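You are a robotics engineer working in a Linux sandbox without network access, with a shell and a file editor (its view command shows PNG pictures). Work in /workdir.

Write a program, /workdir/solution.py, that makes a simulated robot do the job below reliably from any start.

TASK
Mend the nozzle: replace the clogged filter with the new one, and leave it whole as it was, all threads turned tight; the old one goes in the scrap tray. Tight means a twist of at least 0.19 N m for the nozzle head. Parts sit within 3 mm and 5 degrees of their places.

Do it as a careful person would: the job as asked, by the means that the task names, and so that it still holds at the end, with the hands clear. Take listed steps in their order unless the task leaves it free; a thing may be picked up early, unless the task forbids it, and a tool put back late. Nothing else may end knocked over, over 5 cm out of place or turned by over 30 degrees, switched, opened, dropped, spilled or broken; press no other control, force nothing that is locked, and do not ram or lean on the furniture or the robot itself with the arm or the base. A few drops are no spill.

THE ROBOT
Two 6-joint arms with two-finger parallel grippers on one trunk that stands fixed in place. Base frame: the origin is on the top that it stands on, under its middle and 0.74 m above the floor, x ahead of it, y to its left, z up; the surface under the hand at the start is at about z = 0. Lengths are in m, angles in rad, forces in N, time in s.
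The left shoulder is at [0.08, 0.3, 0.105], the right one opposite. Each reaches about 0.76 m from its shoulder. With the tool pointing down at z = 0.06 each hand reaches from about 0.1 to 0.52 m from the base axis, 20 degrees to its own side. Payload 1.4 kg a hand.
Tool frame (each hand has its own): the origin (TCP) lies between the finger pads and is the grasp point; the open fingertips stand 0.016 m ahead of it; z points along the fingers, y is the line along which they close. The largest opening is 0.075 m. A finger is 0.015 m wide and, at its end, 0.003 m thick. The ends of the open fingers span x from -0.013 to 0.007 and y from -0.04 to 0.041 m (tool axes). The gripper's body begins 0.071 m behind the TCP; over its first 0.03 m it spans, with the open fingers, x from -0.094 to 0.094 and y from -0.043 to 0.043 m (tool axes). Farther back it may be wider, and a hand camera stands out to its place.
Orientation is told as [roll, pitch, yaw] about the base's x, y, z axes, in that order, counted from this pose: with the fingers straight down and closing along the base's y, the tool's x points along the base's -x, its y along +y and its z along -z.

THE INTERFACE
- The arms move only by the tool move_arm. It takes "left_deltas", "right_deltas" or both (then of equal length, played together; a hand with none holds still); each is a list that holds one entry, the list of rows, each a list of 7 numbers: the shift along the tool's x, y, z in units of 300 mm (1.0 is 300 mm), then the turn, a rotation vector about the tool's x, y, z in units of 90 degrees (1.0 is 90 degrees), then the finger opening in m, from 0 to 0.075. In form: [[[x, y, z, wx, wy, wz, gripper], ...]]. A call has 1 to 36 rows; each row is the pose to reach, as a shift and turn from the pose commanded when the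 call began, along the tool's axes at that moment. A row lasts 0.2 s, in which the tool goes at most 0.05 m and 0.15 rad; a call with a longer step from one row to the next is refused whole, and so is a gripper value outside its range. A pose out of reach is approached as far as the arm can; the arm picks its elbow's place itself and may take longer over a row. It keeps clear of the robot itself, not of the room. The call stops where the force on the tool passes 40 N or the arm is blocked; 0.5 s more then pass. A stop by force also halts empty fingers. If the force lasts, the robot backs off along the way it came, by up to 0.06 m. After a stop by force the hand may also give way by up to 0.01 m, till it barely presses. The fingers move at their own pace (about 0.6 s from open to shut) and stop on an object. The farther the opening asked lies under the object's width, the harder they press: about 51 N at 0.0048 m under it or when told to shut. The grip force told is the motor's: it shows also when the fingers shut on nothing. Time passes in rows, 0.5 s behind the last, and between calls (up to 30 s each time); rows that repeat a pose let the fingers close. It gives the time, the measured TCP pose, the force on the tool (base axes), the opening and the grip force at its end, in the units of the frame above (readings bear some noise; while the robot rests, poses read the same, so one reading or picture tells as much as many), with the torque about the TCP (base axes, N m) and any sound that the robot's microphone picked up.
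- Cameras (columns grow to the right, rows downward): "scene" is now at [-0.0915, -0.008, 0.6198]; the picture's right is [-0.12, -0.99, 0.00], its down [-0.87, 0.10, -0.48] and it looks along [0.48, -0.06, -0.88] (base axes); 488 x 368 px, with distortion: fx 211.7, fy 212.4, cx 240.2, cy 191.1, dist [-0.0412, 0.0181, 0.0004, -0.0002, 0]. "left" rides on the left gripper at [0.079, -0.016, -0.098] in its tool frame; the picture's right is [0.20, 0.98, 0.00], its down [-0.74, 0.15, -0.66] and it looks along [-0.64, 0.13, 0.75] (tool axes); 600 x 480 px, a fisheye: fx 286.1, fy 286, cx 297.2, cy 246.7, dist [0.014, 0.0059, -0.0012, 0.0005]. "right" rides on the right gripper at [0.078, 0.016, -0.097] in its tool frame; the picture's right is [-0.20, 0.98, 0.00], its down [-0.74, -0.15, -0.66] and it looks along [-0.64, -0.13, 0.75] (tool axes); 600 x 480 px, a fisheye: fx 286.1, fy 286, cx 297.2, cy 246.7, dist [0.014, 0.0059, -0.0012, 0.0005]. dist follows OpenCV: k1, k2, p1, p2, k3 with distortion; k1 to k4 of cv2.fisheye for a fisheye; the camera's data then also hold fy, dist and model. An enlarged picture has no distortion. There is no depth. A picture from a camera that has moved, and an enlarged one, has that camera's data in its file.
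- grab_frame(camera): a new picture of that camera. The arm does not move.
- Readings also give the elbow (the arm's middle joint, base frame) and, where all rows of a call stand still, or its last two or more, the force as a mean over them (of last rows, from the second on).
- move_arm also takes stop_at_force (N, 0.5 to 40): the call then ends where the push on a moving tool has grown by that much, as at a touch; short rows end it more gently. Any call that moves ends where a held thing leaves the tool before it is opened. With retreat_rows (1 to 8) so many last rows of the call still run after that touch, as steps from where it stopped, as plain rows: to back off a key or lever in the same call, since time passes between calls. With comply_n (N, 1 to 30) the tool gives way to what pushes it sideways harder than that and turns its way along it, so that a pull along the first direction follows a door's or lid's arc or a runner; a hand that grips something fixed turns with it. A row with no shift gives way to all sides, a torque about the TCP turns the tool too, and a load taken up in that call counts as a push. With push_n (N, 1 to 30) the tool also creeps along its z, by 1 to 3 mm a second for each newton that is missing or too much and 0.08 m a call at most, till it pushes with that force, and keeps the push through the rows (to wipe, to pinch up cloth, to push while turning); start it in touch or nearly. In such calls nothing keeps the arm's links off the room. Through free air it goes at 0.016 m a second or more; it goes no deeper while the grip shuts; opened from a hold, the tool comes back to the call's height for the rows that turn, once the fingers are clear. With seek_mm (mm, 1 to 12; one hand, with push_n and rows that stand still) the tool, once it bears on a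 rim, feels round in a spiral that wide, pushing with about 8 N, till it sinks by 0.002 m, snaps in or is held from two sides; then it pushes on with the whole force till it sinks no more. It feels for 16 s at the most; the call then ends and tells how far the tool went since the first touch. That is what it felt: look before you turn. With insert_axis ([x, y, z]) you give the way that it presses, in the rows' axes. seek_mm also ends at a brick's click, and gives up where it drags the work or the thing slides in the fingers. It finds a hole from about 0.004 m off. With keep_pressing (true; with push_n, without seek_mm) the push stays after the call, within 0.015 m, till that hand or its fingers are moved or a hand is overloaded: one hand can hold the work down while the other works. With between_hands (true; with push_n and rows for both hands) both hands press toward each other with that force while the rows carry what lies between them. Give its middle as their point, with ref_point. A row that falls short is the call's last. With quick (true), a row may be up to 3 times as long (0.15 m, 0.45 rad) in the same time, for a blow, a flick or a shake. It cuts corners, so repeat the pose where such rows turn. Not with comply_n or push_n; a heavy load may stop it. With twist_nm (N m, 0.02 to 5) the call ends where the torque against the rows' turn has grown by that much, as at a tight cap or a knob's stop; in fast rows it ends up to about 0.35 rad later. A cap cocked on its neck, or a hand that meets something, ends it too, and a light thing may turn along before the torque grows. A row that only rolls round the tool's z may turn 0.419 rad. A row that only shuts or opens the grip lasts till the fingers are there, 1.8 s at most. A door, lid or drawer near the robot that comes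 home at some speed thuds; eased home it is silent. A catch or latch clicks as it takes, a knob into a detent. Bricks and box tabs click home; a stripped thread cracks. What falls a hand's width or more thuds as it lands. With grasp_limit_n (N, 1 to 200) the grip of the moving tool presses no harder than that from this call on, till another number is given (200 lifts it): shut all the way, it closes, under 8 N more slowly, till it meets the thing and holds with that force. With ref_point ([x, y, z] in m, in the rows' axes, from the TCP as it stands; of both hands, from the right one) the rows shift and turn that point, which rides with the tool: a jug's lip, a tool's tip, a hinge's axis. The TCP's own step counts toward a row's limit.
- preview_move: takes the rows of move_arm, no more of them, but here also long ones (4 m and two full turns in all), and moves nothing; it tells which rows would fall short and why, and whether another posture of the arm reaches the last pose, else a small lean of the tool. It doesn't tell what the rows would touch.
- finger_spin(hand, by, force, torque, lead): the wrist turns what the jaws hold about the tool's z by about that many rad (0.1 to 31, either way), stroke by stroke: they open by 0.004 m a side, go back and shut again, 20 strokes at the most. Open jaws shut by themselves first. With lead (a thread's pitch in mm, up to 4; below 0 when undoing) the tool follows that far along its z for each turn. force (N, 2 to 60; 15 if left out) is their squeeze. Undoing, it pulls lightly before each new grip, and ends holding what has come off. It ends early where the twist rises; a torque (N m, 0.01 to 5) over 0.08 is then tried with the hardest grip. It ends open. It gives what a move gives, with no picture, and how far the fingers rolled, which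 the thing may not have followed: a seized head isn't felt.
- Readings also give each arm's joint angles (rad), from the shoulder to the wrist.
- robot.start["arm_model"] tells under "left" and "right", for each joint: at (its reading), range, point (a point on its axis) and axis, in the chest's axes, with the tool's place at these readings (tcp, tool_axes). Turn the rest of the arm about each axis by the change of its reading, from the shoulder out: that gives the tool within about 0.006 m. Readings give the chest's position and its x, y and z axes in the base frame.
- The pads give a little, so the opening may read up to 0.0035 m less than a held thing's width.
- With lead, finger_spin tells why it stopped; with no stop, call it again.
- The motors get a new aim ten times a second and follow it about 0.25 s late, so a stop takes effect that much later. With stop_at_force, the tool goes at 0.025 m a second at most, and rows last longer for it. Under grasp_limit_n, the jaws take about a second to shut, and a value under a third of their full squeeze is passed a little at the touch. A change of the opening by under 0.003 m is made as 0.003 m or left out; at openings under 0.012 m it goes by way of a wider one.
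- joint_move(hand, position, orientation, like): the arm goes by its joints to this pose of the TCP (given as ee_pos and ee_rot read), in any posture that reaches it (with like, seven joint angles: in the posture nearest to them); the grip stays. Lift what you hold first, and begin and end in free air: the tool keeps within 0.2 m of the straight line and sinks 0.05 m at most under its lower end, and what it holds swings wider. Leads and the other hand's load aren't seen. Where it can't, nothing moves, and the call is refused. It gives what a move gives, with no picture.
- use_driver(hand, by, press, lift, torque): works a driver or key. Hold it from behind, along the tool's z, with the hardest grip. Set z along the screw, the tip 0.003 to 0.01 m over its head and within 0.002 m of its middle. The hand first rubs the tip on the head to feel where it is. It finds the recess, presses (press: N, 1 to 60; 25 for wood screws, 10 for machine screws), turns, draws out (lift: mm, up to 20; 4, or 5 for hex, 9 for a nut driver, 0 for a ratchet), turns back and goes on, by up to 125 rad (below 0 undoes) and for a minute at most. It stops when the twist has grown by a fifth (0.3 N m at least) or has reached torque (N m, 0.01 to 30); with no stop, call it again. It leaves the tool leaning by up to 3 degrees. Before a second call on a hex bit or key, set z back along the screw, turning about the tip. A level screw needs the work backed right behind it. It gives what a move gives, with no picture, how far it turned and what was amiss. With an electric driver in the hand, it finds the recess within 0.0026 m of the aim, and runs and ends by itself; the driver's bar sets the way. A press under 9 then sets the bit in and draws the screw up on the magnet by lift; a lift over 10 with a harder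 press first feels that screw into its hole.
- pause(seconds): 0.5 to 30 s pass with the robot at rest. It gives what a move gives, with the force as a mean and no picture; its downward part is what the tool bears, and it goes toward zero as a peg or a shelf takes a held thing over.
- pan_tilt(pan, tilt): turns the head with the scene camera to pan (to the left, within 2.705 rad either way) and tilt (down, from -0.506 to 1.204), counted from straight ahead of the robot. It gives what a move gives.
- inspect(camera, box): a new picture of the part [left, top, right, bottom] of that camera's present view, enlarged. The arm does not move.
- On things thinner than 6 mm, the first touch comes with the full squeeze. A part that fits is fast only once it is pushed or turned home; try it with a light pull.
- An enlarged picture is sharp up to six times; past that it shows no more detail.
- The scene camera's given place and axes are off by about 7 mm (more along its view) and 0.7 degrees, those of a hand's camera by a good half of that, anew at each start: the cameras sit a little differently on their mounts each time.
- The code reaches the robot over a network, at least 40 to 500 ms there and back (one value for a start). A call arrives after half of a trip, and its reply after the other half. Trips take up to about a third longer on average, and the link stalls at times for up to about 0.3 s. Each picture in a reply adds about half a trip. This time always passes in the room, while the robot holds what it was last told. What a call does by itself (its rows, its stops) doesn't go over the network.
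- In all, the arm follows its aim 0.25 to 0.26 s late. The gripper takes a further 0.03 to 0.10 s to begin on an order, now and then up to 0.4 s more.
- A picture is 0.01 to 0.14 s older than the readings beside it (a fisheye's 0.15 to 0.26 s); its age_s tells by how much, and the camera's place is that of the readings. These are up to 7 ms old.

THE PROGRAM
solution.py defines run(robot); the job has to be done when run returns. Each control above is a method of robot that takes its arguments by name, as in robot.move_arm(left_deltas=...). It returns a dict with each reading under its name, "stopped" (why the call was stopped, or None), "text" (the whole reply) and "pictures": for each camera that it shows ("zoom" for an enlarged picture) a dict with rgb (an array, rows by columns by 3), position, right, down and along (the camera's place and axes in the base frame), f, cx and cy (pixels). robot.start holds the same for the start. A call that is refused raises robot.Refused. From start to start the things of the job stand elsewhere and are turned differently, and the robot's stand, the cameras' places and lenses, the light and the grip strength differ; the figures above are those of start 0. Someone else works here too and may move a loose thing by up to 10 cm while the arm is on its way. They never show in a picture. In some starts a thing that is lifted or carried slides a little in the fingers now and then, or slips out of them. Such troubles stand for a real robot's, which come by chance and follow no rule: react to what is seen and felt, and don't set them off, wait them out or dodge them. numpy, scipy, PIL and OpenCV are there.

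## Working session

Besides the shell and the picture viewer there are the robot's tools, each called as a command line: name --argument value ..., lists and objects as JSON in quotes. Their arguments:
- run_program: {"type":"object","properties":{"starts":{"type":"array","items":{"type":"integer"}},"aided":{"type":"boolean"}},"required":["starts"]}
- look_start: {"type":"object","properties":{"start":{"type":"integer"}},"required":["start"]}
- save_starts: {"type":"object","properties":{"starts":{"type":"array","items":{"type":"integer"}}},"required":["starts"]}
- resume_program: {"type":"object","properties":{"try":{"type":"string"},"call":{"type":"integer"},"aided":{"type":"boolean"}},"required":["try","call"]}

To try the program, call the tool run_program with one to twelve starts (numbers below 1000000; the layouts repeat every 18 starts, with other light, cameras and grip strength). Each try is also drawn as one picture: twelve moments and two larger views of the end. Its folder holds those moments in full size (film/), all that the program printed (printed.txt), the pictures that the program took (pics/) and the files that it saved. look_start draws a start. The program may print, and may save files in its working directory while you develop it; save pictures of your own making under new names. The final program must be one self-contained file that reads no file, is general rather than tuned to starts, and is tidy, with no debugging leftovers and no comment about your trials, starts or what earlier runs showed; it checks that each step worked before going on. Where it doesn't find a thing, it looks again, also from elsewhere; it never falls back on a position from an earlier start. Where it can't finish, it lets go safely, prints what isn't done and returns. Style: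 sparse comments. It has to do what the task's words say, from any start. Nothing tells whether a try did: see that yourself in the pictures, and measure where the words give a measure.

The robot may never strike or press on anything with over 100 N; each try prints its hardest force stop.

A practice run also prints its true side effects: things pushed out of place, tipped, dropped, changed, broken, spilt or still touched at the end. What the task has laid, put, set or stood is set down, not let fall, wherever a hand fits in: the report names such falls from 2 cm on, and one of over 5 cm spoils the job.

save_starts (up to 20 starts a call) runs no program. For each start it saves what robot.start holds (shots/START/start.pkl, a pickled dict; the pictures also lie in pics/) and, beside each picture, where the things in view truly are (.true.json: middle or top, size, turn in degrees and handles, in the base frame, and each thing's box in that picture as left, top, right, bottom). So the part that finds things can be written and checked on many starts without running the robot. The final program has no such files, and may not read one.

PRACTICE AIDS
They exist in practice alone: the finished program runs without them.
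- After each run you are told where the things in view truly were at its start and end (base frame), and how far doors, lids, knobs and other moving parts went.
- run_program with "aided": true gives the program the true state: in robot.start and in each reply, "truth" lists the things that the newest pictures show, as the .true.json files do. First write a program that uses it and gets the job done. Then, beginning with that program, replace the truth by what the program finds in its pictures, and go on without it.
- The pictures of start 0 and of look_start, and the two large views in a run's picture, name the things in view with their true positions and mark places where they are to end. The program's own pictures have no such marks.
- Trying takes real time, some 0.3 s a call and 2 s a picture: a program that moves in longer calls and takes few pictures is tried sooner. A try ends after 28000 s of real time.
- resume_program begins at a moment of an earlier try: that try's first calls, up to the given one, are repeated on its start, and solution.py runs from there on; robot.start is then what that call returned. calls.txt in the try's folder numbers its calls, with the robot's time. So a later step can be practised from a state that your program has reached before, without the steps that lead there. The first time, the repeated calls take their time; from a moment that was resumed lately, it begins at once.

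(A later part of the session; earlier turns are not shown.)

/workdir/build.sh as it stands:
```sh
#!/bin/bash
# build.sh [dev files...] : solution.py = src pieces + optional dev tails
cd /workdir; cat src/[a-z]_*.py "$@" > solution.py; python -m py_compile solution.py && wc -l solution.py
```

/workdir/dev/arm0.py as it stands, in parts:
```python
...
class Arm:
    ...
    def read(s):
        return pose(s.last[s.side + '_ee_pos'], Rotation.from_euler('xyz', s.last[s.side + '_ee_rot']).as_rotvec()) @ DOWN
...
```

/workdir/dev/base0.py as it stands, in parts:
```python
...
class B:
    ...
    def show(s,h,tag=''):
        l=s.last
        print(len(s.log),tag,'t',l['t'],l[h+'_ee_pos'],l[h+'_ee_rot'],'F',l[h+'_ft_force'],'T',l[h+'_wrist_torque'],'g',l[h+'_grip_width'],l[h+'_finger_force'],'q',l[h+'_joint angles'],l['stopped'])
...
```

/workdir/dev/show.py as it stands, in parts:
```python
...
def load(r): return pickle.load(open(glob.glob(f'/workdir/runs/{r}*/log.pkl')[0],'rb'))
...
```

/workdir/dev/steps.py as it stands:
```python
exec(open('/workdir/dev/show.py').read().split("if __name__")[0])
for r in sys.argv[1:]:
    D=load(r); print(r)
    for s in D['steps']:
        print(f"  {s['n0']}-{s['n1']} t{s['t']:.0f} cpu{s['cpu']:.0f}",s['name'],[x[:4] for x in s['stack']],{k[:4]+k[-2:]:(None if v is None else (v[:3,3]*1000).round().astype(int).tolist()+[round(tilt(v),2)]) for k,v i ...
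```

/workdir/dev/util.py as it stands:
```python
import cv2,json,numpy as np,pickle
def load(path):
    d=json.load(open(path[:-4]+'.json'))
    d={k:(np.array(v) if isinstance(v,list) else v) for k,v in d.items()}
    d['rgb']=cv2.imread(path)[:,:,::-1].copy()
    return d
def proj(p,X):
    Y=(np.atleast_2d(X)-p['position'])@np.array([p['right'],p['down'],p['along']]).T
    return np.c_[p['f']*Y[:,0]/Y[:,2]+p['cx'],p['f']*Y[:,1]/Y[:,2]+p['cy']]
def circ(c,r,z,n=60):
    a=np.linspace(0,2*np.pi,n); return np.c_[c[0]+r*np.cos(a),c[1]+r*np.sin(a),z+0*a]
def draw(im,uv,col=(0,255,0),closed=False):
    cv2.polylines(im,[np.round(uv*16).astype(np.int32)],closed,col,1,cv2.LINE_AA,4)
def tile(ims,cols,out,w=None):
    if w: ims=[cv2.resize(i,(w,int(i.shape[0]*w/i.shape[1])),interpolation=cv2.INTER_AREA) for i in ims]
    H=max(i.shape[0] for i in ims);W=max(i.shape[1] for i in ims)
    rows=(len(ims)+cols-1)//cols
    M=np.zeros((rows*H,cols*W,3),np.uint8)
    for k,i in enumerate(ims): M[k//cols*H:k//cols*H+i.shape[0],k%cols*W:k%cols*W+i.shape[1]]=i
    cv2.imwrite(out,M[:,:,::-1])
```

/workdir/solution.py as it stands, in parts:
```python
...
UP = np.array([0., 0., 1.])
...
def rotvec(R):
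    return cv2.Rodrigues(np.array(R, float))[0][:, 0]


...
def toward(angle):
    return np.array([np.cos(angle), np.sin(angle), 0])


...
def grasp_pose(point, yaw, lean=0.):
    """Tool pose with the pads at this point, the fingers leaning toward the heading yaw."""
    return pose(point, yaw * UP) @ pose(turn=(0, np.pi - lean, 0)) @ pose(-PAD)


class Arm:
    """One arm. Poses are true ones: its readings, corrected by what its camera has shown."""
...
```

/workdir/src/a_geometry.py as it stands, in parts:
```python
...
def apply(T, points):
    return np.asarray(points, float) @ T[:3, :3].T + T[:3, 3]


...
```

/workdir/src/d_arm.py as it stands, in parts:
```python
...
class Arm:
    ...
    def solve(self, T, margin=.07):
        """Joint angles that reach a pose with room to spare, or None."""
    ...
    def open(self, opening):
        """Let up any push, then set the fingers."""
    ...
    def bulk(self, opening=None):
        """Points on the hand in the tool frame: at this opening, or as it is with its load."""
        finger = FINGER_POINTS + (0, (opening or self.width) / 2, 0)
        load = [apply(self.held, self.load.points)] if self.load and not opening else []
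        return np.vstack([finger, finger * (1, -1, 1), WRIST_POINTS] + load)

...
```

```bash
cd /workdir; ls runs | tail -8; cat > /tmp/a.py <<'E'
exec(open('/workdir/dev/show.py').read().split("if __name__")[0])
import collections
for r in ['019_start19','019_start18','019_start29','019_start35']:
    D=load(r)
    c=collections.Counter()
    for e in D['log']:
        for k in e['reply']: c[k]+=1
    print(r,{k:v for k,v in c.items() if not k.startswith(('left_','right_'))})
D=load('019_start19')
n=0
for e in D['log']:
    for k,v in e['reply'].items():
        if 'out of reach' in k and n<6: print(e['n'],k,v); n+=1
print(D['start']['arm_model']['left'])
E
python /tmp/a.py; python dev/steps.py 019_start18 019_start29
```

```text
018_start18
018_start19
018_start29
018_start35
019_start18
019_start19
019_start29
019_start35
019_start19 {'stopped': 1310, 't': 846, "left joints allow a turn about the tool's z of": 830, 'head pan, tilt': 846, 'truth': 1310, 'sound': 1310, "right joints allow a turn about the tool's z of": 15, 'taken': 13, '3.41 times; it has an f, cx and cy of its own': 13, '3.98 times; it has an f, cx and cy of its own': 26, '3.42 times; it has an f, cx and cy of its own': 13, '3.95 times; it has an f, cx and cy of its own': 13, '4.57 times; it has an f, cx and cy of its own': 13, '4.58 times; it has an f, cx and cy of its own': 13, '3.96 times; it has an f, cx and cy of its own': 13, '4.52 times; it has an f, cx and cy of its own': 26, '5.25 times; it has an f, cx and cy of its own': 13, '5.26 times; it has an f, cx and cy of its own': 13, '2.51 times; it has an f, cx and cy of its own': 2, '1.65 times; it has an f, cx and cy of its own': 2, '1.78 times; it has an f, cx and cy of its own': 4, '1.71 times; it has an f, cx and cy of its own': 11, '1.97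 times; it has an f, cx and cy of its own': 1, '2.38 times; it has an f, cx and cy of its own': 1, '1.80 times; it has an f, cx and cy of its own': 1, '3.17 times; it has an f, cx and cy of its own': 1, '4.34 times; it has an f, cx and cy of its own': 1, '1.84 times; it has an f, cx and cy of its own': 2, '3.25 times; it has an f, cx and cy of its own': 1, '4.44 times; it has an f, cx and cy of its own': 1, '1.49 times; it has an f, cx and cy of its own': 1, '2.04 times; it has an f, cx and cy of its own': 7, '0.98 times; it has an f, cx and cy of its own': 1, '2.32 times; it has an f, cx and cy of its own': 3, '2.28 times; it has an f, cx and cy of its own': 3, 'left hand out of reach, approached as far as the arm can': 83, '2.66 times; it has an f, cx and cy of its own': 1, '1.64 times; it has an f, cx and cy of its own': 1, '1.86 times; it has an f, cx and cy of its own': 1, '1.20 times; it has an f, cx and cy of its own': 2, '1.92 times; it has an f, cx and cy of its own': 4, '2.01 times; it has an f, cx and cy of its own': 4, '2.67 times; it has an f, cx and cy of its own': 2, '1.18 times; it has an f, cx and cy of its own': 1, '1.00 times; it has an f, cx and cy of its own': 1, '2.77 times; it has an f, cx and cy of its own': 1, '1.95 times; it has an f, cx and cy of its own': 1, '2.75 times; it has an f, cx and cy of its own': 2, '2.10 times; it has an f, cx and cy of its own': 1, '2.84 times; it has an f, cx and cy of its own': 1, '2.41 times; it has an f, cx and cy of its own': 4, '2.47 times; it has an f, cx and cy of its own': 1, '1.28 times; it has an f, cx and cy of its own': 3, '1.27 times; it has an f, cx and cy of its own': 3, '1.29 times; it has an f, cx and cy of its own': 4, '3.10 times; it has an f, cx and cy of its own': 1, '1.90 times; it has an f,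 cx and cy of its own': 1, '1.42 times; it has an f, cx and cy of its own': 2, '1.30 times; it has an f, cx and cy of its own': 1, '1.31 times; it has an f, cx and cy of its own': 2, '1.62 times; it has an f, cx and cy of its own': 1, '2.57 times; it has an f, cx and cy of its own': 1, '1.85 times; it has an f, cx and cy of its own': 1, '1.25 times; it has an f, cx and cy of its own': 2, 'stopped in row 4 (left hand)': 1, '1.77 times; it has an f, cx and cy of its own': 1, '2.65 times; it has an f, cx and cy of its own': 1, '3.76 times; it has an f, cx and cy of its own': 1, '4.76 times; it has an f, cx and cy of its own': 1, '2.48 times; it has an f, cx and cy of its own': 1, '2.50 times; it has an f, cx and cy of its own': 42, '2.49 times; it has an f, cx and cy of its own': 18, '1.79 times; it has an f, cx and cy of its own': 1, '1.61 times; it has an f, cx and cy of its own': 4, '1.70 times; it has an f, cx and cy of its own': 8, '1.53 times; it has an f, cx and cy of its own': 12, '1.52 times; it has an f, cx and cy of its own': 6, '1.72 times; it has an f, cx and cy of its own': 2, '1.51 times; it has an f, cx and cy of its own': 2, '2.52 times; it has an f, cx and cy of its own': 1, '2.96 times; it has an f, cx and cy of its own': 1, '1.69 times; it has an f, cx and cy of its own': 1, '2.90 times; it has an f, cx and cy of its own': 1, '2.61 times; it has an f, cx and cy of its own': 1, '3.74 times; it has an f, cx and cy of its own': 1, '4.62 times; it has an f, cx and cy of its own': 1, '1.94 times; it has an f, cx and cy of its own': 2, '2.83 times; it has an f, cx and cy of its own': 2, '2.15 times; it has an f, cx and cy of its own': 1, '3.92 times; it has an f, cx and cy of its own': 1, '5.27 times; it has an f, cx and cy of its own': 2, '1.07 times; it has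 an f, cx and cy of its own': 3, '1.11 times; it has an f, cx and cy of its own': 4, '1.34 times; it has an f, cx and cy of its own': 2, '1.37 times; it has an f, cx and cy of its own': 1, '2.19 times; it has an f, cx and cy of its own': 1, '2.43 times; it has an f, cx and cy of its own': 2, '0.88 times; it has an f, cx and cy of its own': 28, '2.36 times; it has an f, cx and cy of its own': 2, '1.38 times; it has an f, cx and cy of its own': 1, '1.43 times; it has an f, cx and cy of its own': 5, '2.29 times; it has an f, cx and cy of its own': 1, '2.64 times; it has an f, cx and cy of its own': 2, '2.21 times; it has an f, cx and cy of its own': 1, '2.03 times; it has an f, cx and cy of its own': 1, '2.12 times; it has an f, cx and cy of its own': 1, '2.23 times; it has an f, cx and cy of its own': 1, '1.41 times; it has an f, cx and cy of its own': 1, '2.45 times; it has an f, cx and cy of its own': 1, '2.59 times; it has an f, cx and cy of its own': 1, '1.44 times; it has an f, cx and cy of its own': 11, '2.33 times; it has an f, cx and cy of its own': 1, '2.40 times; it has an f, cx and cy of its own': 1, '1.23 times; it has an f, cx and cy of its own': 1, '1.16 times; it has an f, cx and cy of its own': 3, '1.04 times; it has an f, cx and cy of its own': 1, '1.39 times; it has an f, cx and cy of its own': 1, '1.35 times; it has an f, cx and cy of its own': 1, '2.20 times; it has an f, cx and cy of its own': 1, '1.21 times; it has an f, cx and cy of its own': 1, '1.08 times; it has an f, cx and cy of its own': 1, '1.22 times; it has an f, cx and cy of its own': 1, '2.09 times; it has an f, cx and cy of its own': 1, '1.13 times; it has an f, cx and cy of its own': 1, '3.07 times; it has an f, cx and cy of its own': 1, '3.05 times; it has an f, cx and cy of its own': 1}
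019_start18 {'stopped': 449, 't': 360, "left joints allow a turn about the tool's z of": 358, 'head pan, tilt': 360, 'truth': 449, 'sound': 449, "right joints allow a turn about the tool's z of": 1, 'taken': 1, '3.74 times; it has an f, cx and cy of its own': 2, '4.30 times; it has an f, cx and cy of its own': 2, '4.31 times; it has an f, cx and cy of its own': 3, '5.00 times; it has an f, cx and cy of its own': 2, '4.95 times; it has an f, cx and cy of its own': 2, '5.76 times; it has an f, cx and cy of its own': 1, '5.69 times; it has an f, cx and cy of its own': 1, '2.51 times; it has an f, cx and cy of its own': 1, '1.69 times; it has an f, cx and cy of its own': 1, '1.84 times; it has an f, cx and cy of its own': 2, '1.74 times; it has an f, cx and cy of its own': 1, '1.64 times; it has an f, cx and cy of its own': 2, '3.16 times; it has an f, cx and cy of its own': 1, '1.85 times; it has an f, cx and cy of its own': 2, '3.21 times; it has an f, cx and cy of its own': 2, '4.45 times; it has an f, cx and cy of its own': 1, '1.56 times; it has an f, cx and cy of its own': 3, '2.04 times; it has an f, cx and cy of its own': 1, '1.04 times; it has an f, cx and cy of its own': 1, '2.39 times; it has an f, cx and cy of its own': 1, '2.37 times; it has an f, cx and cy of its own': 5, '2.66 times; it has an f, cx and cy of its own': 1, '1.63 times; it has an f, cx and cy of its own': 1, '1.18 times; it has an f, cx and cy of its own': 1, '1.94 times; it has an f, cx and cy of its own': 1, '2.10 times; it has an f, cx and cy of its own': 2, '2.75 times; it has an f, cx and cy of its own': 2, '1.33 times; it has an f, cx and cy of its own': 2, '2.15 times; it has an f, cx and cy of its own': 2, '1.12 times; it has an f, cx and cy of its own': 1, '2.94 times; it has an f, cx and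 cy of its own': 1, '2.47 times; it has an f, cx and cy of its own': 2, '3.01 times; it has an f, cx and cy of its own': 1, '2.18 times; it has an f, cx and cy of its own': 1, '2.98 times; it has an f, cx and cy of its own': 1, '2.53 times; it has an f, cx and cy of its own': 1, '2.52 times; it has an f, cx and cy of its own': 3, '1.34 times; it has an f, cx and cy of its own': 2, '1.35 times; it has an f, cx and cy of its own': 1, '1.97 times; it has an f, cx and cy of its own': 2, '2.14 times; it has an f, cx and cy of its own': 5, '1.41 times; it has an f, cx and cy of its own': 1, '1.43 times; it has an f, cx and cy of its own': 2, '1.73 times; it has an f, cx and cy of its own': 1, '2.72 times; it has an f, cx and cy of its own': 1, '1.70 times; it has an f, cx and cy of its own': 1, '1.92 times; it has an f, cx and cy of its own': 1, '1.27 times; it has an f, cx and cy of its own': 1, '1.98 times; it has an f, cx and cy of its own': 1, 'stopped in row 5 (left hand)': 2, 'stopped in row 4 (left hand)': 2, '3.91 times; it has an f, cx and cy of its own': 1, '4.77 times; it has an f, cx and cy of its own': 1, '1.87 times; it has an f, cx and cy of its own': 1, '2.43 times; it has an f, cx and cy of its own': 1, '2.36 times; it has an f, cx and cy of its own': 1, '1.38 times; it has an f, cx and cy of its own': 1, '2.89 times; it has an f, cx and cy of its own': 1, '1.78 times; it has an f, cx and cy of its own': 1, '3.14 times; it has an f, cx and cy of its own': 1}
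019_start29 {'stopped': 487, 't': 381, "left joints allow a turn about the tool's z of": 379, 'head pan, tilt': 381, 'truth': 487, 'sound': 487, "right joints allow a turn about the tool's z of": 1, 'taken': 2, '3.86 times; it has an f, cx and cy of its own': 2, '4.50 times; it has an f, cx and cy of its own': 4, '3.90 times; it has an f, cx and cy of its own': 2, '4.47 times; it has an f, cx and cy of its own': 2, '5.21 times; it has an f, cx and cy of its own': 4, '4.52 times; it has an f, cx and cy of its own': 2, '5.16 times; it has an f, cx and cy of its own': 4, '6.05 times; it has an f, cx and cy of its own': 2, '5.97 times; it has an f, cx and cy of its own': 2, '2.52 times; it has an f, cx and cy of its own': 1, '1.65 times; it has an f, cx and cy of its own': 1, '1.76 times; it has an f, cx and cy of its own': 3, '1.69 times; it has an f, cx and cy of its own': 1, '2.03 times; it has an f, cx and cy of its own': 1, '2.59 times; it has an f, cx and cy of its own': 1, '3.11 times; it has an f, cx and cy of its own': 1, '4.27 times; it has an f, cx and cy of its own': 1, '1.51 times; it has an f, cx and cy of its own': 1, '1.96 times; it has an f, cx and cy of its own': 2, '1.00 times; it has an f, cx and cy of its own': 2, '2.31 times; it has an f, cx and cy of its own': 2, '2.22 times; it has an f, cx and cy of its own': 2, '2.23 times; it has an f, cx and cy of its own': 1, '2.50 times; it has an f, cx and cy of its own': 1, '1.61 times; it has an f, cx and cy of its own': 1, '1.79 times; it has an f, cx and cy of its own': 1, '1.12 times; it has an f, cx and cy of its own': 1, '1.84 times; it has an f, cx and cy of its own': 1, '2.02 times; it has an f, cx and cy of its own': 1, '1.99 times; it has an f, cx and cy of its own': 2, '2.71 times; it has an f, cx and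 cy of its own': 1, '1.24 times; it has an f, cx and cy of its own': 2, '2.69 times; it has an f, cx and cy of its own': 1, '2.28 times; it has an f, cx and cy of its own': 1, '1.95 times; it has an f, cx and cy of its own': 1, '2.30 times; it has an f, cx and cy of its own': 1, '2.58 times; it has an f, cx and cy of its own': 2, '2.05 times; it has an f, cx and cy of its own': 1, '2.78 times; it has an f, cx and cy of its own': 1, '2.37 times; it has an f, cx and cy of its own': 4, '1.26 times; it has an f, cx and cy of its own': 1, '1.27 times; it has an f, cx and cy of its own': 1, '1.32 times; it has an f, cx and cy of its own': 1, '3.15 times; it has an f, cx and cy of its own': 1, '1.89 times; it has an f, cx and cy of its own': 1, '1.88 times; it has an f, cx and cy of its own': 2, '2.00 times; it has an f, cx and cy of its own': 4, '1.34 times; it has an f, cx and cy of its own': 2, '1.66 times; it has an f, cx and cy of its own': 2, '1.67 times; it has an f, cx and cy of its own': 1, '1.85 times; it has an f, cx and cy of its own': 1, '1.21 times; it has an f, cx and cy of its own': 1, 'stopped in row 3 (left hand)': 2, 'stopped in row 5 (left hand)': 1, 'stopped in row 25 (left hand)': 1, 'stopped in row 7 (left hand)': 1, '1.72 times; it has an f, cx and cy of its own': 1, '2.61 times; it has an f, cx and cy of its own': 1, '3.81 times; it has an f, cx and cy of its own': 1, '4.73 times; it has an f, cx and cy of its own': 1, '2.86 times; it has an f, cx and cy of its own': 1, '2.79 times; it has an f, cx and cy of its own': 1, '3.82 times; it has an f, cx and cy of its own': 1, '4.78 times; it has an f, cx and cy of its own': 1, '1.77 times; it has an f, cx and cy of its own': 1, '2.19 times; it has an f, cx and cy of its own': 3, '1.52 times; it has an f, cx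 and cy of its own': 1, '1.30 times; it has an f, cx and cy of its own': 1, '1.48 times; it has an f, cx and cy of its own': 1, '2.60 times; it has an f, cx and cy of its own': 1, '1.71 times; it has an f, cx and cy of its own': 1, '3.01 times; it has an f, cx and cy of its own': 1, '4.14 times; it has an f, cx and cy of its own': 1}
019_start35 {'stopped': 441, 't': 348, "left joints allow a turn about the tool's z of": 346, 'head pan, tilt': 348, 'truth': 441, 'sound': 441, "right joints allow a turn about the tool's z of": 1, 'taken': 1, '4.49 times; it has an f, cx and cy of its own': 2, '5.18 times; it has an f, cx and cy of its own': 1, '5.24 times; it has an f, cx and cy of its own': 1, '5.21 times; it has an f, cx and cy of its own': 2, '5.99 times; it has an f, cx and cy of its own': 2, '6.00 times; it has an f, cx and cy of its own': 1, '6.91 times; it has an f, cx and cy of its own': 1, '6.92 times; it has an f, cx and cy of its own': 1, '6.01 times; it has an f, cx and cy of its own': 1, '2.52 times; it has an f, cx and cy of its own': 1, '1.66 times; it has an f, cx and cy of its own': 1, '1.76 times; it has an f, cx and cy of its own': 1, '1.62 times; it has an f, cx and cy of its own': 1, '1.72 times; it has an f, cx and cy of its own': 2, '2.72 times; it has an f, cx and cy of its own': 1, '1.73 times; it has an f, cx and cy of its own': 3, '3.05 times; it has an f, cx and cy of its own': 2, '4.19 times; it has an f, cx and cy of its own': 1, '1.49 times; it has an f, cx and cy of its own': 1, '1.92 times; it has an f, cx and cy of its own': 1, '0.98 times; it has an f, cx and cy of its own': 1, '2.22 times; it has an f, cx and cy of its own': 1, '2.18 times; it has an f, cx and cy of its own': 2, '2.49 times; it has an f, cx and cy of its own': 1, '1.59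 times; it has an f, cx and cy of its own': 1, '1.09 times; it has an f, cx and cy of its own': 1, '1.78 times; it has an f, cx and cy of its own': 1, '1.94 times; it has an f, cx and cy of its own': 2, '2.56 times; it has an f, cx and cy of its own': 1, '1.25 times; it has an f, cx and cy of its own': 1, '1.98 times; it has an f, cx and cy of its own': 2, '1.04 times; it has an f, cx and cy of its own': 1, '2.73 times; it has an f, cx and cy of its own': 1, '2.29 times; it has an f, cx and cy of its own': 1, '2.32 times; it has an f, cx and cy of its own': 1, '2.80 times; it has an f, cx and cy of its own': 1, '2.07 times; it has an f, cx and cy of its own': 1, '2.78 times; it has an f, cx and cy of its own': 1, '2.34 times; it has an f, cx and cy of its own': 1, '2.39 times; it has an f, cx and cy of its own': 1, '1.28 times; it has an f, cx and cy of its own': 3, '2.37 times; it has an f, cx and cy of its own': 1, '2.35 times; it has an f, cx and cy of its own': 2, '1.31 times; it has an f, cx and cy of its own': 2, '1.81 times; it has an f, cx and cy of its own': 1, '1.82 times; it has an f, cx and cy of its own': 1, '1.97 times; it has an f, cx and cy of its own': 5, '1.35 times; it has an f, cx and cy of its own': 1, '1.23 times; it has an f, cx and cy of its own': 2, '1.24 times; it has an f, cx and cy of its own': 1, '1.65 times; it has an f, cx and cy of its own': 2, '2.55 times; it has an f, cx and cy of its own': 1, '1.19 times; it has an f, cx and cy of its own': 1, '1.88 times; it has an f, cx and cy of its own': 1, 'stopped in row 20 (left hand)': 2, 'stopped in row 4 (left hand)': 1, 'stopped in row 31 (left hand)': 1, '1.70 times; it has an f, cx and cy of its own': 1, '2.59 times; it has an f, cx and cy of its own': 1, '3.74 times; it has an f, cx and cy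 of its own': 1, '4.62 times; it has an f, cx and cy of its own': 1, '1.77 times; it has an f, cx and cy of its own': 1, '2.25 times; it has an f, cx and cy of its own': 1, '2.14 times; it has an f, cx and cy of its own': 5, '1.53 times; it has an f, cx and cy of its own': 1, '1.52 times; it has an f, cx and cy of its own': 1, '1.48 times; it has an f, cx and cy of its own': 1, '2.54 times; it has an f, cx and cy of its own': 1, '1.69 times; it has an f, cx and cy of its own': 1, '2.97 times; it has an f, cx and cy of its own': 1, '4.11 times; it has an f, cx and cy of its own': 1}
58 left hand out of reach, approached as far as the arm can row 1 (row 1: the arm would meet the robot's body; short by 0.003 m and 0.017 rad)
59 left hand out of reach, approached as far as the arm can row 1 (row 1: the arm would meet the robot's body; short by 0.004 m and 0.0 rad)
326 left hand out of reach, approached as far as the arm can row 3 (row 3: the arm would meet the robot's body; short by 0.004 m and 0.0 rad)
328 left hand out of reach, approached as far as the arm can row 1 (row 1: the arm would meet the robot's body; short by 0.004 m and 0.0 rad)
329 left hand out of reach, approached as far as the arm can row 1 (row 1: the arm would meet the robot's body; short by 0.018 m and 0.035 rad)
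330 left hand out of reach, approached as far as the arm can row 1 (row 1: the arm would meet the robot's body; short by 0.011 m and 0.052 rad)
{'at': [0.00873, 0.43982, 0.0, 1.28596, 1.42611, 1.55893, 0.01222], 'range': [[-2.58309, 3.01942], [-1.53589, 2.05949], [0.0, 0.0], [0.03491, 3.05433], [-1.53589, 1.53589], [0.03491, 3.10669], [-2.05949, 2.05949]], 'point': [[0.06, 0.3, -0.0409], [0.08, 0.2998, 0.0], [0.08, 0.2998, 0.0], [0.1924, 0.2988, 0.2389], [0.4437, 0.2966, 0.2604], [0.4825, 0.2963, 0.1859], [0.4426, 0.2962, 0.1511]], 'axis': [[0.0, 0.0, -1.0], [0.0087, 1.0, 0.0], [0.0, 0.0, 0.0], [0.0087, 1.0, 0.0], [0.0087, 1.0, 0.0], [0.9999, -0.0087, -0.0104], [0.0105, 0.0118, 0.9999]], 'slides': [False, False, False, False, False, False, False], 'tcp': [0.3972, 0.2945, 0.0205], 'tool_axes': [[-0.9999, -0.0035, 0.0105], [-0.0036, 0.9999, -0.0118], [-0.0105, -0.0118, -0.9999]]}
019_start18
  0-25 t40 cpu15 find nozzle ['clog', 'nozz', 'heat'] {'nozzle': None} 
  25-27 t45 cpu2 find scrap tray ['clog', 'nozz', 'heat'] {'scraay': None} 
  27-29 t53 cpu7 find new filter ['clog', 'nozz', 'heat'] {'cloger': [311, 114, 54, np.float64(0.0)], 'new er': None} 
  29-33 t58 cpu0 note_terminal ['clog', 'nozz', 'heat'] {} -0.007
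  33-59 t92 cpu1 park heater band ['clog', 'nozz'] {'heatnd': [312, 116, 63, np.float64(0.0)]} -0.007
  59-142 t288 cpu1 park nozzle head ['clog'] {'nozzle': [310, 113, -1, np.float64(0.0)], 'nozzad': [310, 113, 73, np.float64(0.0)]} -0.007
  142-172 t325 cpu1 scrap [] {} -0.007
  172-212 t369 cpu1 mount new filter ['new '] {'cloger': [272, -148, 9, np.float64(0.01)], 'new er': [226, 78, 0, np.float64(0.01)]} -0.007
  212-261 t424 cpu1 mount nozzle head ['new ', 'nozz'] {'nozzle': [310, 114, 0, np.float64(0.01)], 'nozzad': [286, 365, 2, np.float64(0.02)]} -0.007
  261-391 t684 cpu2 tighten ['new ', 'nozz'] {} -0.007
  391-444 t749 cpu2 mount heater band ['new ', 'nozz', 'heat'] {'heatnd': [256, 263, -1, np.float64(0.01)]} -0.007
  444-448 t754 cpu1 align_band ['new ', 'nozz', 'heat'] {'heatnd': [310, 113, 62, np.float64(0.0)]} -0.007
  448-449 t761 cpu0 rest ['new ', 'nozz', 'heat'] {} -0.007
  449-449 t761 cpu0 rest ['new ', 'nozz', 'heat'] {} -0.007
019_start29
  0-25 t40 cpu15 find nozzle ['clog', 'nozz', 'heat'] {'nozzle': None} 
  25-27 t45 cpu2 find scrap tray ['clog', 'nozz', 'heat'] {'scraay': None} 
  27-29 t55 cpu7 find new filter ['clog', 'nozz', 'heat'] {'cloger': [309, 161, 54, np.float64(0.0)], 'new er': None} 
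  29-33 t60 cpu0 note_terminal ['clog', 'nozz', 'heat'] {} -0.007
  33-60 t96 cpu1 park heater band ['clog', 'nozz'] {'heatnd': [309, 161, 62, np.float64(0.01)]} -0.007
  60-135 t285 cpu2 park nozzle head ['clog'] {'nozzle': [309, 160, -1, np.float64(0.0)], 'nozzad': [309, 160, 73, np.float64(0.0)]} -0.007
  135-173 t334 cpu2 scrap [] {} -0.007
  173-212 t380 cpu1 mount new filter ['new '] {'cloger': [379, -142, 9, np.float64(0.01)], 'new er': [465, 153, 3, np.float64(0.0)]} -0.007
  212-254 t429 cpu1 mount nozzle head ['new ', 'nozz'] {'nozzle': [308, 160, 0, np.float64(0.01)], 'nozzad': [371, 310, 2, np.float64(0.01)]} -0.007
  254-409 t721 cpu2 tighten ['new ', 'nozz'] {} -0.007
  409-415 t733 cpu1 mount heater band ['new ', 'nozz'] {'heatnd': [261, 310, -1, np.float64(0.01)]} -0.007
  415-416 t736 cpu0 withdraw ['new ', 'nozz'] {} -0.007
  416-435 t762 cpu18 find heater band ['new ', 'nozz'] {'heatnd': None} -0.007
  435-482 t822 cpu2 mount heater band ['new ', 'nozz', 'heat'] {'heatnd': [313, 311, -1, np.float64(0.01)]} -0.007
  482-486 t826 cpu1 align_band ['new ', 'nozz', 'heat'] {'heatnd': [309, 160, 61, np.float64(0.01)]} -0.007
  486-487 t833 cpu0 rest ['new ', 'nozz', 'heat'] {} -0.007
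  487-487 t833 cpu0 rest ['new ', 'nozz', 'heat'] {} -0.007
```

```bash
cd /workdir; grep -l preview dev/*.py old/* 2>/dev/null; grep -h -A3 preview runs/00*/printed.txt | head -30
```

```text
(no output)
```

```bash
cd /workdir
cat > dev/p1.py <<'E'


def run(robot):
    import pickle
    arm = Arm(robot, 'left'); out = []
    back = inv(arm.tool)
    for bearing in (0., -.8, -1.4, .8):
      for lean in (0, .3, .6, 1.2, -.3):
        for yaw in (0, .8, 1.6, -1.2):
            for z in (.03, .08, .13, .18):
                if bearing and (yaw == .8 or z == .13 or lean in (-.3, 1.2)): continue
                rs = np.arange(.40, .05, -.01)[:36]
                Ts = [grasp_pose(arm.base + r * toward(bearing) + z * UP, bearing + yaw, lean) for r in rs]
                rows = [np.r_[D[:3, 3] / .3, rotvec(D[:3, :3]) * 2 / np.pi, .07].tolist() for D in [back @ T for T in Ts]]
                try: r = robot.preview_move(left_deltas=[rows])['text']
                except robot.Refused as e: r = 'REFUSED ' + str(e)
                out.append((bearing, lean, yaw, z, rs, Ts, r))
    pickle.dump(dict(out=out, start=robot.start), open('probe.pkl', 'wb'))
    print(out[0][-1][:900])
E
cp solution.py old/sol_019.py; ./build.sh dev/p1.py
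```

```text
1343 solution.py
```

run_program --starts '[19]' --aided true

```text
start 19: the program ran to its end; ended at 42 s after 161 calls; force stops 0; side effects: none; picture: runs/020_start19/film.png
truly, at the start (base frame, m): filter middle [0.39, 0.011, 0.025], turned -95.0 degrees; heater band middle [0.319, 0.105, 0.084], turned -90.0 degrees; nozzle head middle [0.315, 0.105, 0.107], turned -90.0 degrees; scrap tray top [0.299, -0.201, 0.004], turned -62.0 degrees; scrap tray middle [0.299, -0.201, 0.015], turned -62.0 degrees; cup rail middle [0.4, -0.47, 0.032], turned -90.0 degrees; cup rail middle [0.33, -0.47, 0.032], turned -90.0 degrees; thumb nut middle [0.26, -0.435, 0.008], turned -90.0 degrees; nozzle leaflet middle [0.535, 0.096, 0.133], turned -91.0 degrees; thumb nut middle [0.26, -0.505, 0.008], turned -90.0 degrees; filter block middle [0.285, -0.035, 0.009], turned -90.0 degrees; gripper leaflet middle [0.639, -0.665, 0.133], turned -90.0 degrees
truly, at the end (base frame, m): filter middle [0.39, 0.011, 0.025], turned -95.0 degrees; heater band middle [0.319, 0.105, 0.084], turned -90.0 degrees; nozzle head middle [0.315, 0.105, 0.107], turned -90.0 degrees; scrap tray top [0.299, -0.201, 0.004], turned -62.0 degrees; scrap tray middle [0.299, -0.201, 0.015], turned -62.0 degrees; cup rail middle [0.4, -0.47, 0.032], turned -90.0 degrees; cup rail middle [0.33, -0.47, 0.032], turned -90.0 degrees; thumb nut middle [0.26, -0.435, 0.008], turned -90.0 degrees; nozzle leaflet middle [0.535, 0.096, 0.133], turned -91.0 degrees; thumb nut middle [0.26, -0.505, 0.008], turned -90.0 degrees; filter block middle [0.285, -0.035, 0.009], turned -90.0 degrees; gripper leaflet middle [0.639, -0.665, 0.133], turned -90.0 degrees
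left hand would fall short: row 26, 27, 28, 29, 30, 31, 32, 33, 34, 35 (row 26: the arm would meet the robot's body; short by 0.009 m and 0.0 rad; no clear posture reaches the last pose from here; it does with the tool turned by [0.367, 0.367, 0.0] rad about the base axes)
```

```bash
cd /workdir; cat > /tmp/a.py <<'E'
exec(open('/workdir/dev/lib.py').read())
import re
P=pickle.load(open('/workdir/runs/020_start19/probe.pkl','rb'))
class R: start=P['start']
arm=Arm(R,'left')
last=None
for b,lean,yaw,z,rs,Ts,t in P['out']:
    m=re.search(r'fall short: row ([\d, ]+) \((row \d+: [^;]*)',t)
    if m:
        rows=[int(x)-1 for x in m.group(1).split(',')]
        i=len(rs)-1
        while i-1 in rows: i-=1
        body='body' in m.group(2)
    else: rows=[]; i=None
    ok=[k for k,T in enumerate(Ts) if arm.solve(T,.0) is not None]
    s=f"z{z}: {rs[i] if i is not None else 0:.2f}{'B' if m and body else '-'} ik{rs[max(ok)] if ok else 9:.2f}" if m or 'REF' not in t else t[:40]
    if (b,lean,yaw)!=last: print(); print(b,lean,yaw,end='  |  ')
    print(s,end='  ')
    last=(b,lean,yaw)
E
python /tmp/a.py
```

```text
0.0 0 0  |  z0.03: 0.15B ik0.06  z0.08: 0.11B ik0.06  z0.13: 0.07- ik0.09  z0.18: 0.40- ik9.00  
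0.0 0 0.8  |  z0.03: 0.10B ik0.06  z0.08: 0.09B ik0.06  z0.13: 0.09- ik0.10  z0.18: 0.40- ik9.00  
0.0 0 1.6  |  z0.03: 0.12B ik0.06  z0.08: 0.11B ik0.06  z0.13: 0.11- ik0.12  z0.18: 0.40- ik9.00  
0.0 0 -1.2  |  z0.03: 0.12B ik0.06  z0.08: 0.11B ik0.06  z0.13: 0.10B ik0.11  z0.18: 0.40- ik9.00  
0.0 0.3 0  |  z0.03: 0.19B ik0.06  z0.08: 0.16B ik0.06  z0.13: 0.07B ik0.06  z0.18: 0.10- ik0.11  
0.0 0.3 0.8  |  z0.03: 0.12B ik0.06  z0.08: 0.10B ik0.06  z0.13: 0.08B ik0.09  z0.18: 0.13- ik0.14  
0.0 0.3 1.6  |  z0.03: 0.12B ik0.06  z0.08: 0.11B ik0.09  z0.13: 0.14- ik0.15  z0.18: 0.40- ik9.00  
0.0 0.3 -1.2  |  z0.03: 0.13B ik0.06  z0.08: 0.12B ik0.07  z0.13: 0.10- ik0.11  z0.18: 0.19- ik0.20  
0.0 0.6 0  |  z0.03: 0.21B ik0.07  z0.08: 0.21B ik0.06  z0.13: 0.15B ik0.06  z0.18: 0.06- ik0.07  
0.0 0.6 0.8  |  z0.03: 0.13B ik0.07  z0.08: 0.12B ik0.09  z0.13: 0.10- ik0.12  z0.18: 0.13- ik0.15  
0.0 0.6 1.6  |  z0.03: 0.14- ik0.16  z0.08: 0.14- ik0.16  z0.13: 0.22- ik0.24  z0.18: 0.40- ik9.00  
0.0 0.6 -1.2  |  z0.03: 0.13B ik0.09  z0.08: 0.12B ik0.11  z0.13: 0.14- ik0.15  z0.18: 0.20- ik0.22  
0.0 1.2 0  |  z0.03: 0.29- ik0.31  z0.08: 0.20- ik0.21  z0.13: 0.22B ik0.18  z0.18: 0.20B ik0.14  
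0.0 1.2 0.8  |  z0.03: 0.17- ik0.18  z0.08: 0.17- ik0.18  z0.13: 0.17- ik0.19  z0.18: 0.19- ik0.20  
0.0 1.2 1.6  |  z0.03: 0.40- ik9.00  z0.08: 0.40- ik9.00  z0.13: 0.40- ik9.00  z0.18: 0.40- ik9.00  
0.0 1.2 -1.2  |  z0.03: 0.26- ik0.28  z0.08: 0.26- ik0.28  z0.13: 0.26- ik0.28  z0.18: 0.31- ik0.33  
0.0 -0.3 0  |  z0.03: 0.11- ik0.06  z0.08: 0.08- ik0.06  z0.13: 0.40- ik9.00  z0.18: 0.40- ik9.00  
0.0 -0.3 0.8  |  z0.03: 0.07B ik0.06  z0.08: 0.09- ik0.06  z0.13: 0.16- ik9.00  z0.18: 0.40- ik9.00  
0.0 -0.3 1.6  |  z0.03: 0.12B ik0.06  z0.08: 0.11B ik0.06  z0.13: 0.12- ik0.14  z0.18: 0.40- ik9.00  
0.0 -0.3 -1.2  |  z0.03: 0.10B ik0.06  z0.08: 0.10- ik0.06  z0.13: 0.13- ik0.14  z0.18: 0.40- ik9.00  
-0.8 0 0  |  z0.03: 0.15B ik0.06  z0.08: 0.11B ik0.06  z0.18: 0.40- ik9.00  
-0.8 0 1.6  |  z0.03: 0.12B ik0.06  z0.08: 0.11B ik0.06  z0.18: 0.40- ik9.00  
-0.8 0 -1.2  |  z0.03: 0.12B ik0.06  z0.08: 0.11B ik0.06  z0.18: 0.40- ik9.00  
-0.8 0.3 0  |  z0.03: 0.19B ik0.06  z0.08: 0.16B ik0.06  z0.18: 0.10- ik0.11  
-0.8 0.3 1.6  |  z0.03: 0.12B ik0.06  z0.08: 0.11B ik0.09  z0.18: 0.40- ik9.00  
-0.8 0.3 -1.2  |  z0.03: 0.13B ik0.06  z0.08: 0.12B ik0.07  z0.18: 0.18- ik0.20  
-0.8 0.6 0  |  z0.03: 0.21B ik0.07  z0.08: 0.21B ik0.06  z0.18: 0.06- ik0.07  
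-0.8 0.6 1.6  |  z0.03: 0.14- ik0.16  z0.08: 0.14- ik0.16  z0.18: 0.40- ik9.00  
-0.8 0.6 -1.2  |  z0.03: 0.13B ik0.09  z0.08: 0.12B ik0.11  z0.18: 0.20- ik0.22  
-1.4 0 0  |  z0.03: 0.15B ik0.06  z0.08: 0.11B ik0.06  z0.18: 0.40- ik9.00  
-1.4 0 1.6  |  z0.03: 0.15B ik0.06  z0.08: 0.11B ik0.06  z0.18: 0.40- ik9.00  
-1.4 0 -1.2  |  z0.03: 0.34B ik0.06  z0.08: 0.31B ik0.06  z0.18: 0.40- ik9.00  
-1.4 0.3 0  |  z0.03: 0.19B ik0.06  z0.08: 0.16B ik0.06  z0.18: 0.10- ik0.11  
-1.4 0.3 1.6  |  z0.03: 0.29B ik0.06  z0.08: 0.28B ik0.09  z0.18: 0.40- ik9.00  
-1.4 0.3 -1.2  |  z0.03: 0.16B ik0.06  z0.08: 0.12B ik0.07  z0.18: 0.18- ik0.20  
-1.4 0.6 0  |  z0.03: 0.21B ik0.07  z0.08: 0.21B ik0.06  z0.18: 0.06- ik0.07  
-1.4 0.6 1.6  |  z0.03: 0.30B ik0.16  z0.08: 0.29B ik0.16  z0.18: 0.40- ik9.00  
-1.4 0.6 -1.2  |  z0.03: 0.16B ik0.09  z0.08: 0.12B ik0.11  z0.18: 0.20- ik0.22  
0.8 0 0  |  z0.03: 0.15B ik0.06  z0.08: 0.11B ik0.06  z0.18: 0.40- ik9.00  
0.8 0 1.6  |  z0.03: 0.13B ik0.06  z0.08: 0.11B ik0.06  z0.18: 0.40- ik9.00  
0.8 0 -1.2  |  z0.03: 0.12B ik0.06  z0.08: 0.11B ik0.06  z0.18: 0.40- ik9.00  
0.8 0.3 0  |  z0.03: 0.19B ik0.06  z0.08: 0.16B ik0.06  z0.18: 0.10- ik0.11  
0.8 0.3 1.6  |  z0.03: 0.13B ik0.06  z0.08: 0.11B ik0.09  z0.18: 0.40- ik9.00  
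0.8 0.3 -1.2  |  z0.03: 0.13B ik0.06  z0.08: 0.12B ik0.07  z0.18: 0.18- ik0.20  
0.8 0.6 0  |  z0.03: 0.21B ik0.07  z0.08: 0.21B ik0.06  z0.18: 0.06- ik0.07  
0.8 0.6 1.6  |  z0.03: 0.14- ik0.16  z0.08: 0.14- ik0.16  z0.18: 0.40- ik9.00  
0.8 0.6 -1.2  |  z0.03: 0.13B ik0.09  z0.08: 0.12B ik0.11  z0.18: 0.20- ik0.22  
```

```bash
cd /workdir; cat > /tmp/a.py <<'E'
exec(open('/workdir/dev/lib.py').read())
import re
P=pickle.load(open('/workdir/runs/020_start19/probe.pkl','rb'))
class R: start=P['start']
arm=Arm(R,'left')
hit=[];free=[]
for b,lean,yaw,z,rs,Ts,t in P['out']:
    m=re.search(r'fall short: row ([\d, ]+) \((row \d+: [^;]*)',t)
    if m and 'body' in m.group(2):
        i=int(m.group(1).split(',')[0])-1
        if i and arm.solve(Ts[i],0) is not None: hit.append((b,lean,yaw,z,rs[i],Ts[i],Ts[i-1]))
pts=arm.bulk(.07)
def dist(T,H,c=arm.base):
    p=apply(T,pts)-c; d=np.hypot(norm(p[:,:2],axis=1),np.maximum(p[:,2]-H,0)); return d.min(),pts[d.argmin()]
for H in (.06,.08,.1,.12,.14):
    d=np.array([dist(h[5],H)[0] for h in hit if h[0]==0]); print(H,(np.percentile(d,[0,25,50,75,100])*1000).round())
for h in hit:
    if h[0] in(0,-1.4): 
        d,p=dist(h[5],.1); d2,p2=dist(h[5],.6,np.zeros(3)); print(h[:4],round(h[4],2),round(d*1000),(p*1000).round(),'mast',round(d2*1000),(p2*1000).round())
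E
python /tmp/a.py
```

```text
0.06 [40. 57. 70. 74. 97.]
0.08 [37. 52. 59. 64. 84.]
0.1 [24. 48. 53. 55. 76.]
0.12 [ 7. 42. 47. 53. 66.]
0.14 [ 7. 39. 45. 52. 59.]
(0.0, 0, 0, 0.03) 0.15 53 [ 97.  -6. -68.] mast 278 [  97.  -45. -120.]
(0.0, 0, 0, 0.08) 0.11 58 [ 97.  -6. -68.] mast 265 [  97.  -45. -120.]
(0.0, 0, 0.8, 0.03) 0.1 27 [ 69.  45. -68.] mast 234 [  97.  -45. -120.]
(0.0, 0, 0.8, 0.08) 0.09 54 [ 10.  57. -27.] mast 229 [  97.  -45. -120.]
(0.0, 0, 1.6, 0.03) 0.12 52 [ -4.  68. -45.] mast 243 [  97.   45. -120.]
(0.0, 0, 1.6, 0.08) 0.11 53 [ -4.  65. -40.] mast 238 [  97.   45. -120.]
(0.0, 0, -1.2, 0.03) 0.12 55 [ 10. -68. -45.] mast 257 [-65. -68. -45.]
(0.0, 0, -1.2, 0.08) 0.11 55 [ 10. -63. -36.] mast 252 [-65. -68. -45.]
(0.0, 0.3, 0, 0.03) 0.19 63 [  97.   -6. -120.] mast 281 [  97.  -45. -120.]
(0.0, 0.3, 0, 0.08) 0.16 50 [ 97.  -6. -68.] mast 270 [  97.  -45. -120.]
(0.0, 0.3, 0, 0.13) 0.07 76 [ 7. 35. 16.] mast 251 [ 10. -68. -70.]
(0.0, 0.3, 0.8, 0.03) 0.12 41 [ 55.  45. -81.] mast 212 [  97.  -45. -120.]
(0.0, 0.3, 0.8, 0.08) 0.1 45 [ 55.  45. -68.] mast 201 [  97.  -45. -120.]
(0.0, 0.3, 1.6, 0.03) 0.12 52 [-23.  68. -49.] mast 217 [  97.   45. -120.]
(0.0, 0.3, 1.6, 0.08) 0.11 54 [ -9.  65. -40.] mast 211 [  97.   45. -120.]
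(0.0, 0.3, -1.2, 0.03) 0.13 55 [ 10. -68. -70.] mast 273 [-65. -68. -45.]
(0.0, 0.3, -1.2, 0.08) 0.12 55 [ 10. -68. -45.] mast 268 [-65. -68. -45.]
(0.0, 0.6, 0, 0.03) 0.21 57 [  97.   -6. -120.] mast 277 [ -26.  -57. -270.]
(0.0, 0.6, 0, 0.08) 0.21 65 [  97.   -6. -120.] mast 277 [ -26.  -57. -270.]
(0.0, 0.6, 0, 0.13) 0.15 46 [ 97.  -6. -68.] mast 254 [ -26.  -57. -270.]
(0.0, 0.6, 0.8, 0.03) 0.13 45 [ 10.  68. -70.] mast 188 [  12.  -19. -270.]
(0.0, 0.6, 0.8, 0.08) 0.12 43 [ 55.  45. -68.] mast 183 [  12.  -19. -270.]
(0.0, 0.6, -1.2, 0.03) 0.13 53 [  5. -68. -66.] mast 288 [-65. -68. -45.]
(0.0, 0.6, -1.2, 0.08) 0.12 47 [ 10. -68. -45.] mast 283 [-65. -68. -45.]
(0.0, 1.2, 0, 0.13) 0.22 66 [  97.   -6. -120.] mast 243 [ -38.  -60. -270.]
(0.0, 1.2, 0, 0.18) 0.2 58 [  97.   -6. -120.] mast 241 [ -38.  -60. -270.]
(0.0, -0.3, 0.8, 0.03) 0.07 24 [ 69.  45. -68.] mast 245 [ 97. -45. -68.]
(0.0, -0.3, 1.6, 0.03) 0.12 52 [ 10.  68. -45.] mast 266 [ 97.  45. -68.]
(0.0, -0.3, 1.6, 0.08) 0.11 53 [  1.  65. -40.] mast 261 [ 97.  45. -68.]
(0.0, -0.3, -1.2, 0.03) 0.1 48 [ 10. -68. -45.] mast 216 [ -64.  -57. -270.]
(-1.4, 0, 0, 0.03) 0.15 53 [ 97.  -6. -68.] mast 76 [ -97.  -45. -120.]
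(-1.4, 0, 0, 0.08) 0.11 58 [ 97.  -6. -68.] mast 103 [ -97.  -45. -120.]
(-1.4, 0, 1.6, 0.03) 0.15 82 [ -4.  68. -45.] mast 89 [  97.  -45. -120.]
(-1.4, 0, 1.6, 0.08) 0.11 53 [ -4.  65. -40.] mast 128 [  97.  -45. -120.]
(-1.4, 0, -1.2, 0.03) 0.34 273 [ 10. -68. -45.] mast 29 [-65. -68. -45.]
(-1.4, 0, -1.2, 0.08) 0.31 245 [ 10. -68. -45.] mast 18 [ -97.  -45. -120.]
(-1.4, 0.3, 0, 0.03) 0.19 63 [  97.   -6. -120.] mast 65 [-65. -68. -45.]
(-1.4, 0.3, 0, 0.08) 0.16 50 [ 97.   6. -68.] mast 86 [-97. -45. -68.]
(-1.4, 0.3, 1.6, 0.03) 0.29 222 [-28.  68. -49.] mast 5 [  69.    6. -120.]
(-1.4, 0.3, 1.6, 0.08) 0.28 215 [-13.  68. -45.] mast 7 [  69.   -6. -120.]
(-1.4, 0.3, -1.2, 0.03) 0.16 85 [ 10. -68. -70.] mast 85 [-97.  45. -68.]
(-1.4, 0.3, -1.2, 0.08) 0.12 55 [ 10. -68. -45.] mast 116 [-97.  45. -68.]
(-1.4, 0.6, 0, 0.03) 0.21 57 [  97.   -6. -120.] mast 67 [-65. -68. -45.]
(-1.4, 0.6, 0, 0.08) 0.21 65 [  97.   -6. -120.] mast 67 [-65. -68. -45.]
(-1.4, 0.6, 1.6, 0.03) 0.3 232 [-46.  68. -45.] mast 2 [  12.   19. -165.]
(-1.4, 0.6, 1.6, 0.08) 0.29 226 [-18.  68. -45.] mast 1 [  15.    7. -165.]
(-1.4, 0.6, -1.2, 0.03) 0.16 81 [ 10. -68. -70.] mast 116 [-97.  45. -68.]
(-1.4, 0.6, -1.2, 0.08) 0.12 47 [ 10. -68. -45.] mast 144 [-97.  45. -68.]
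```

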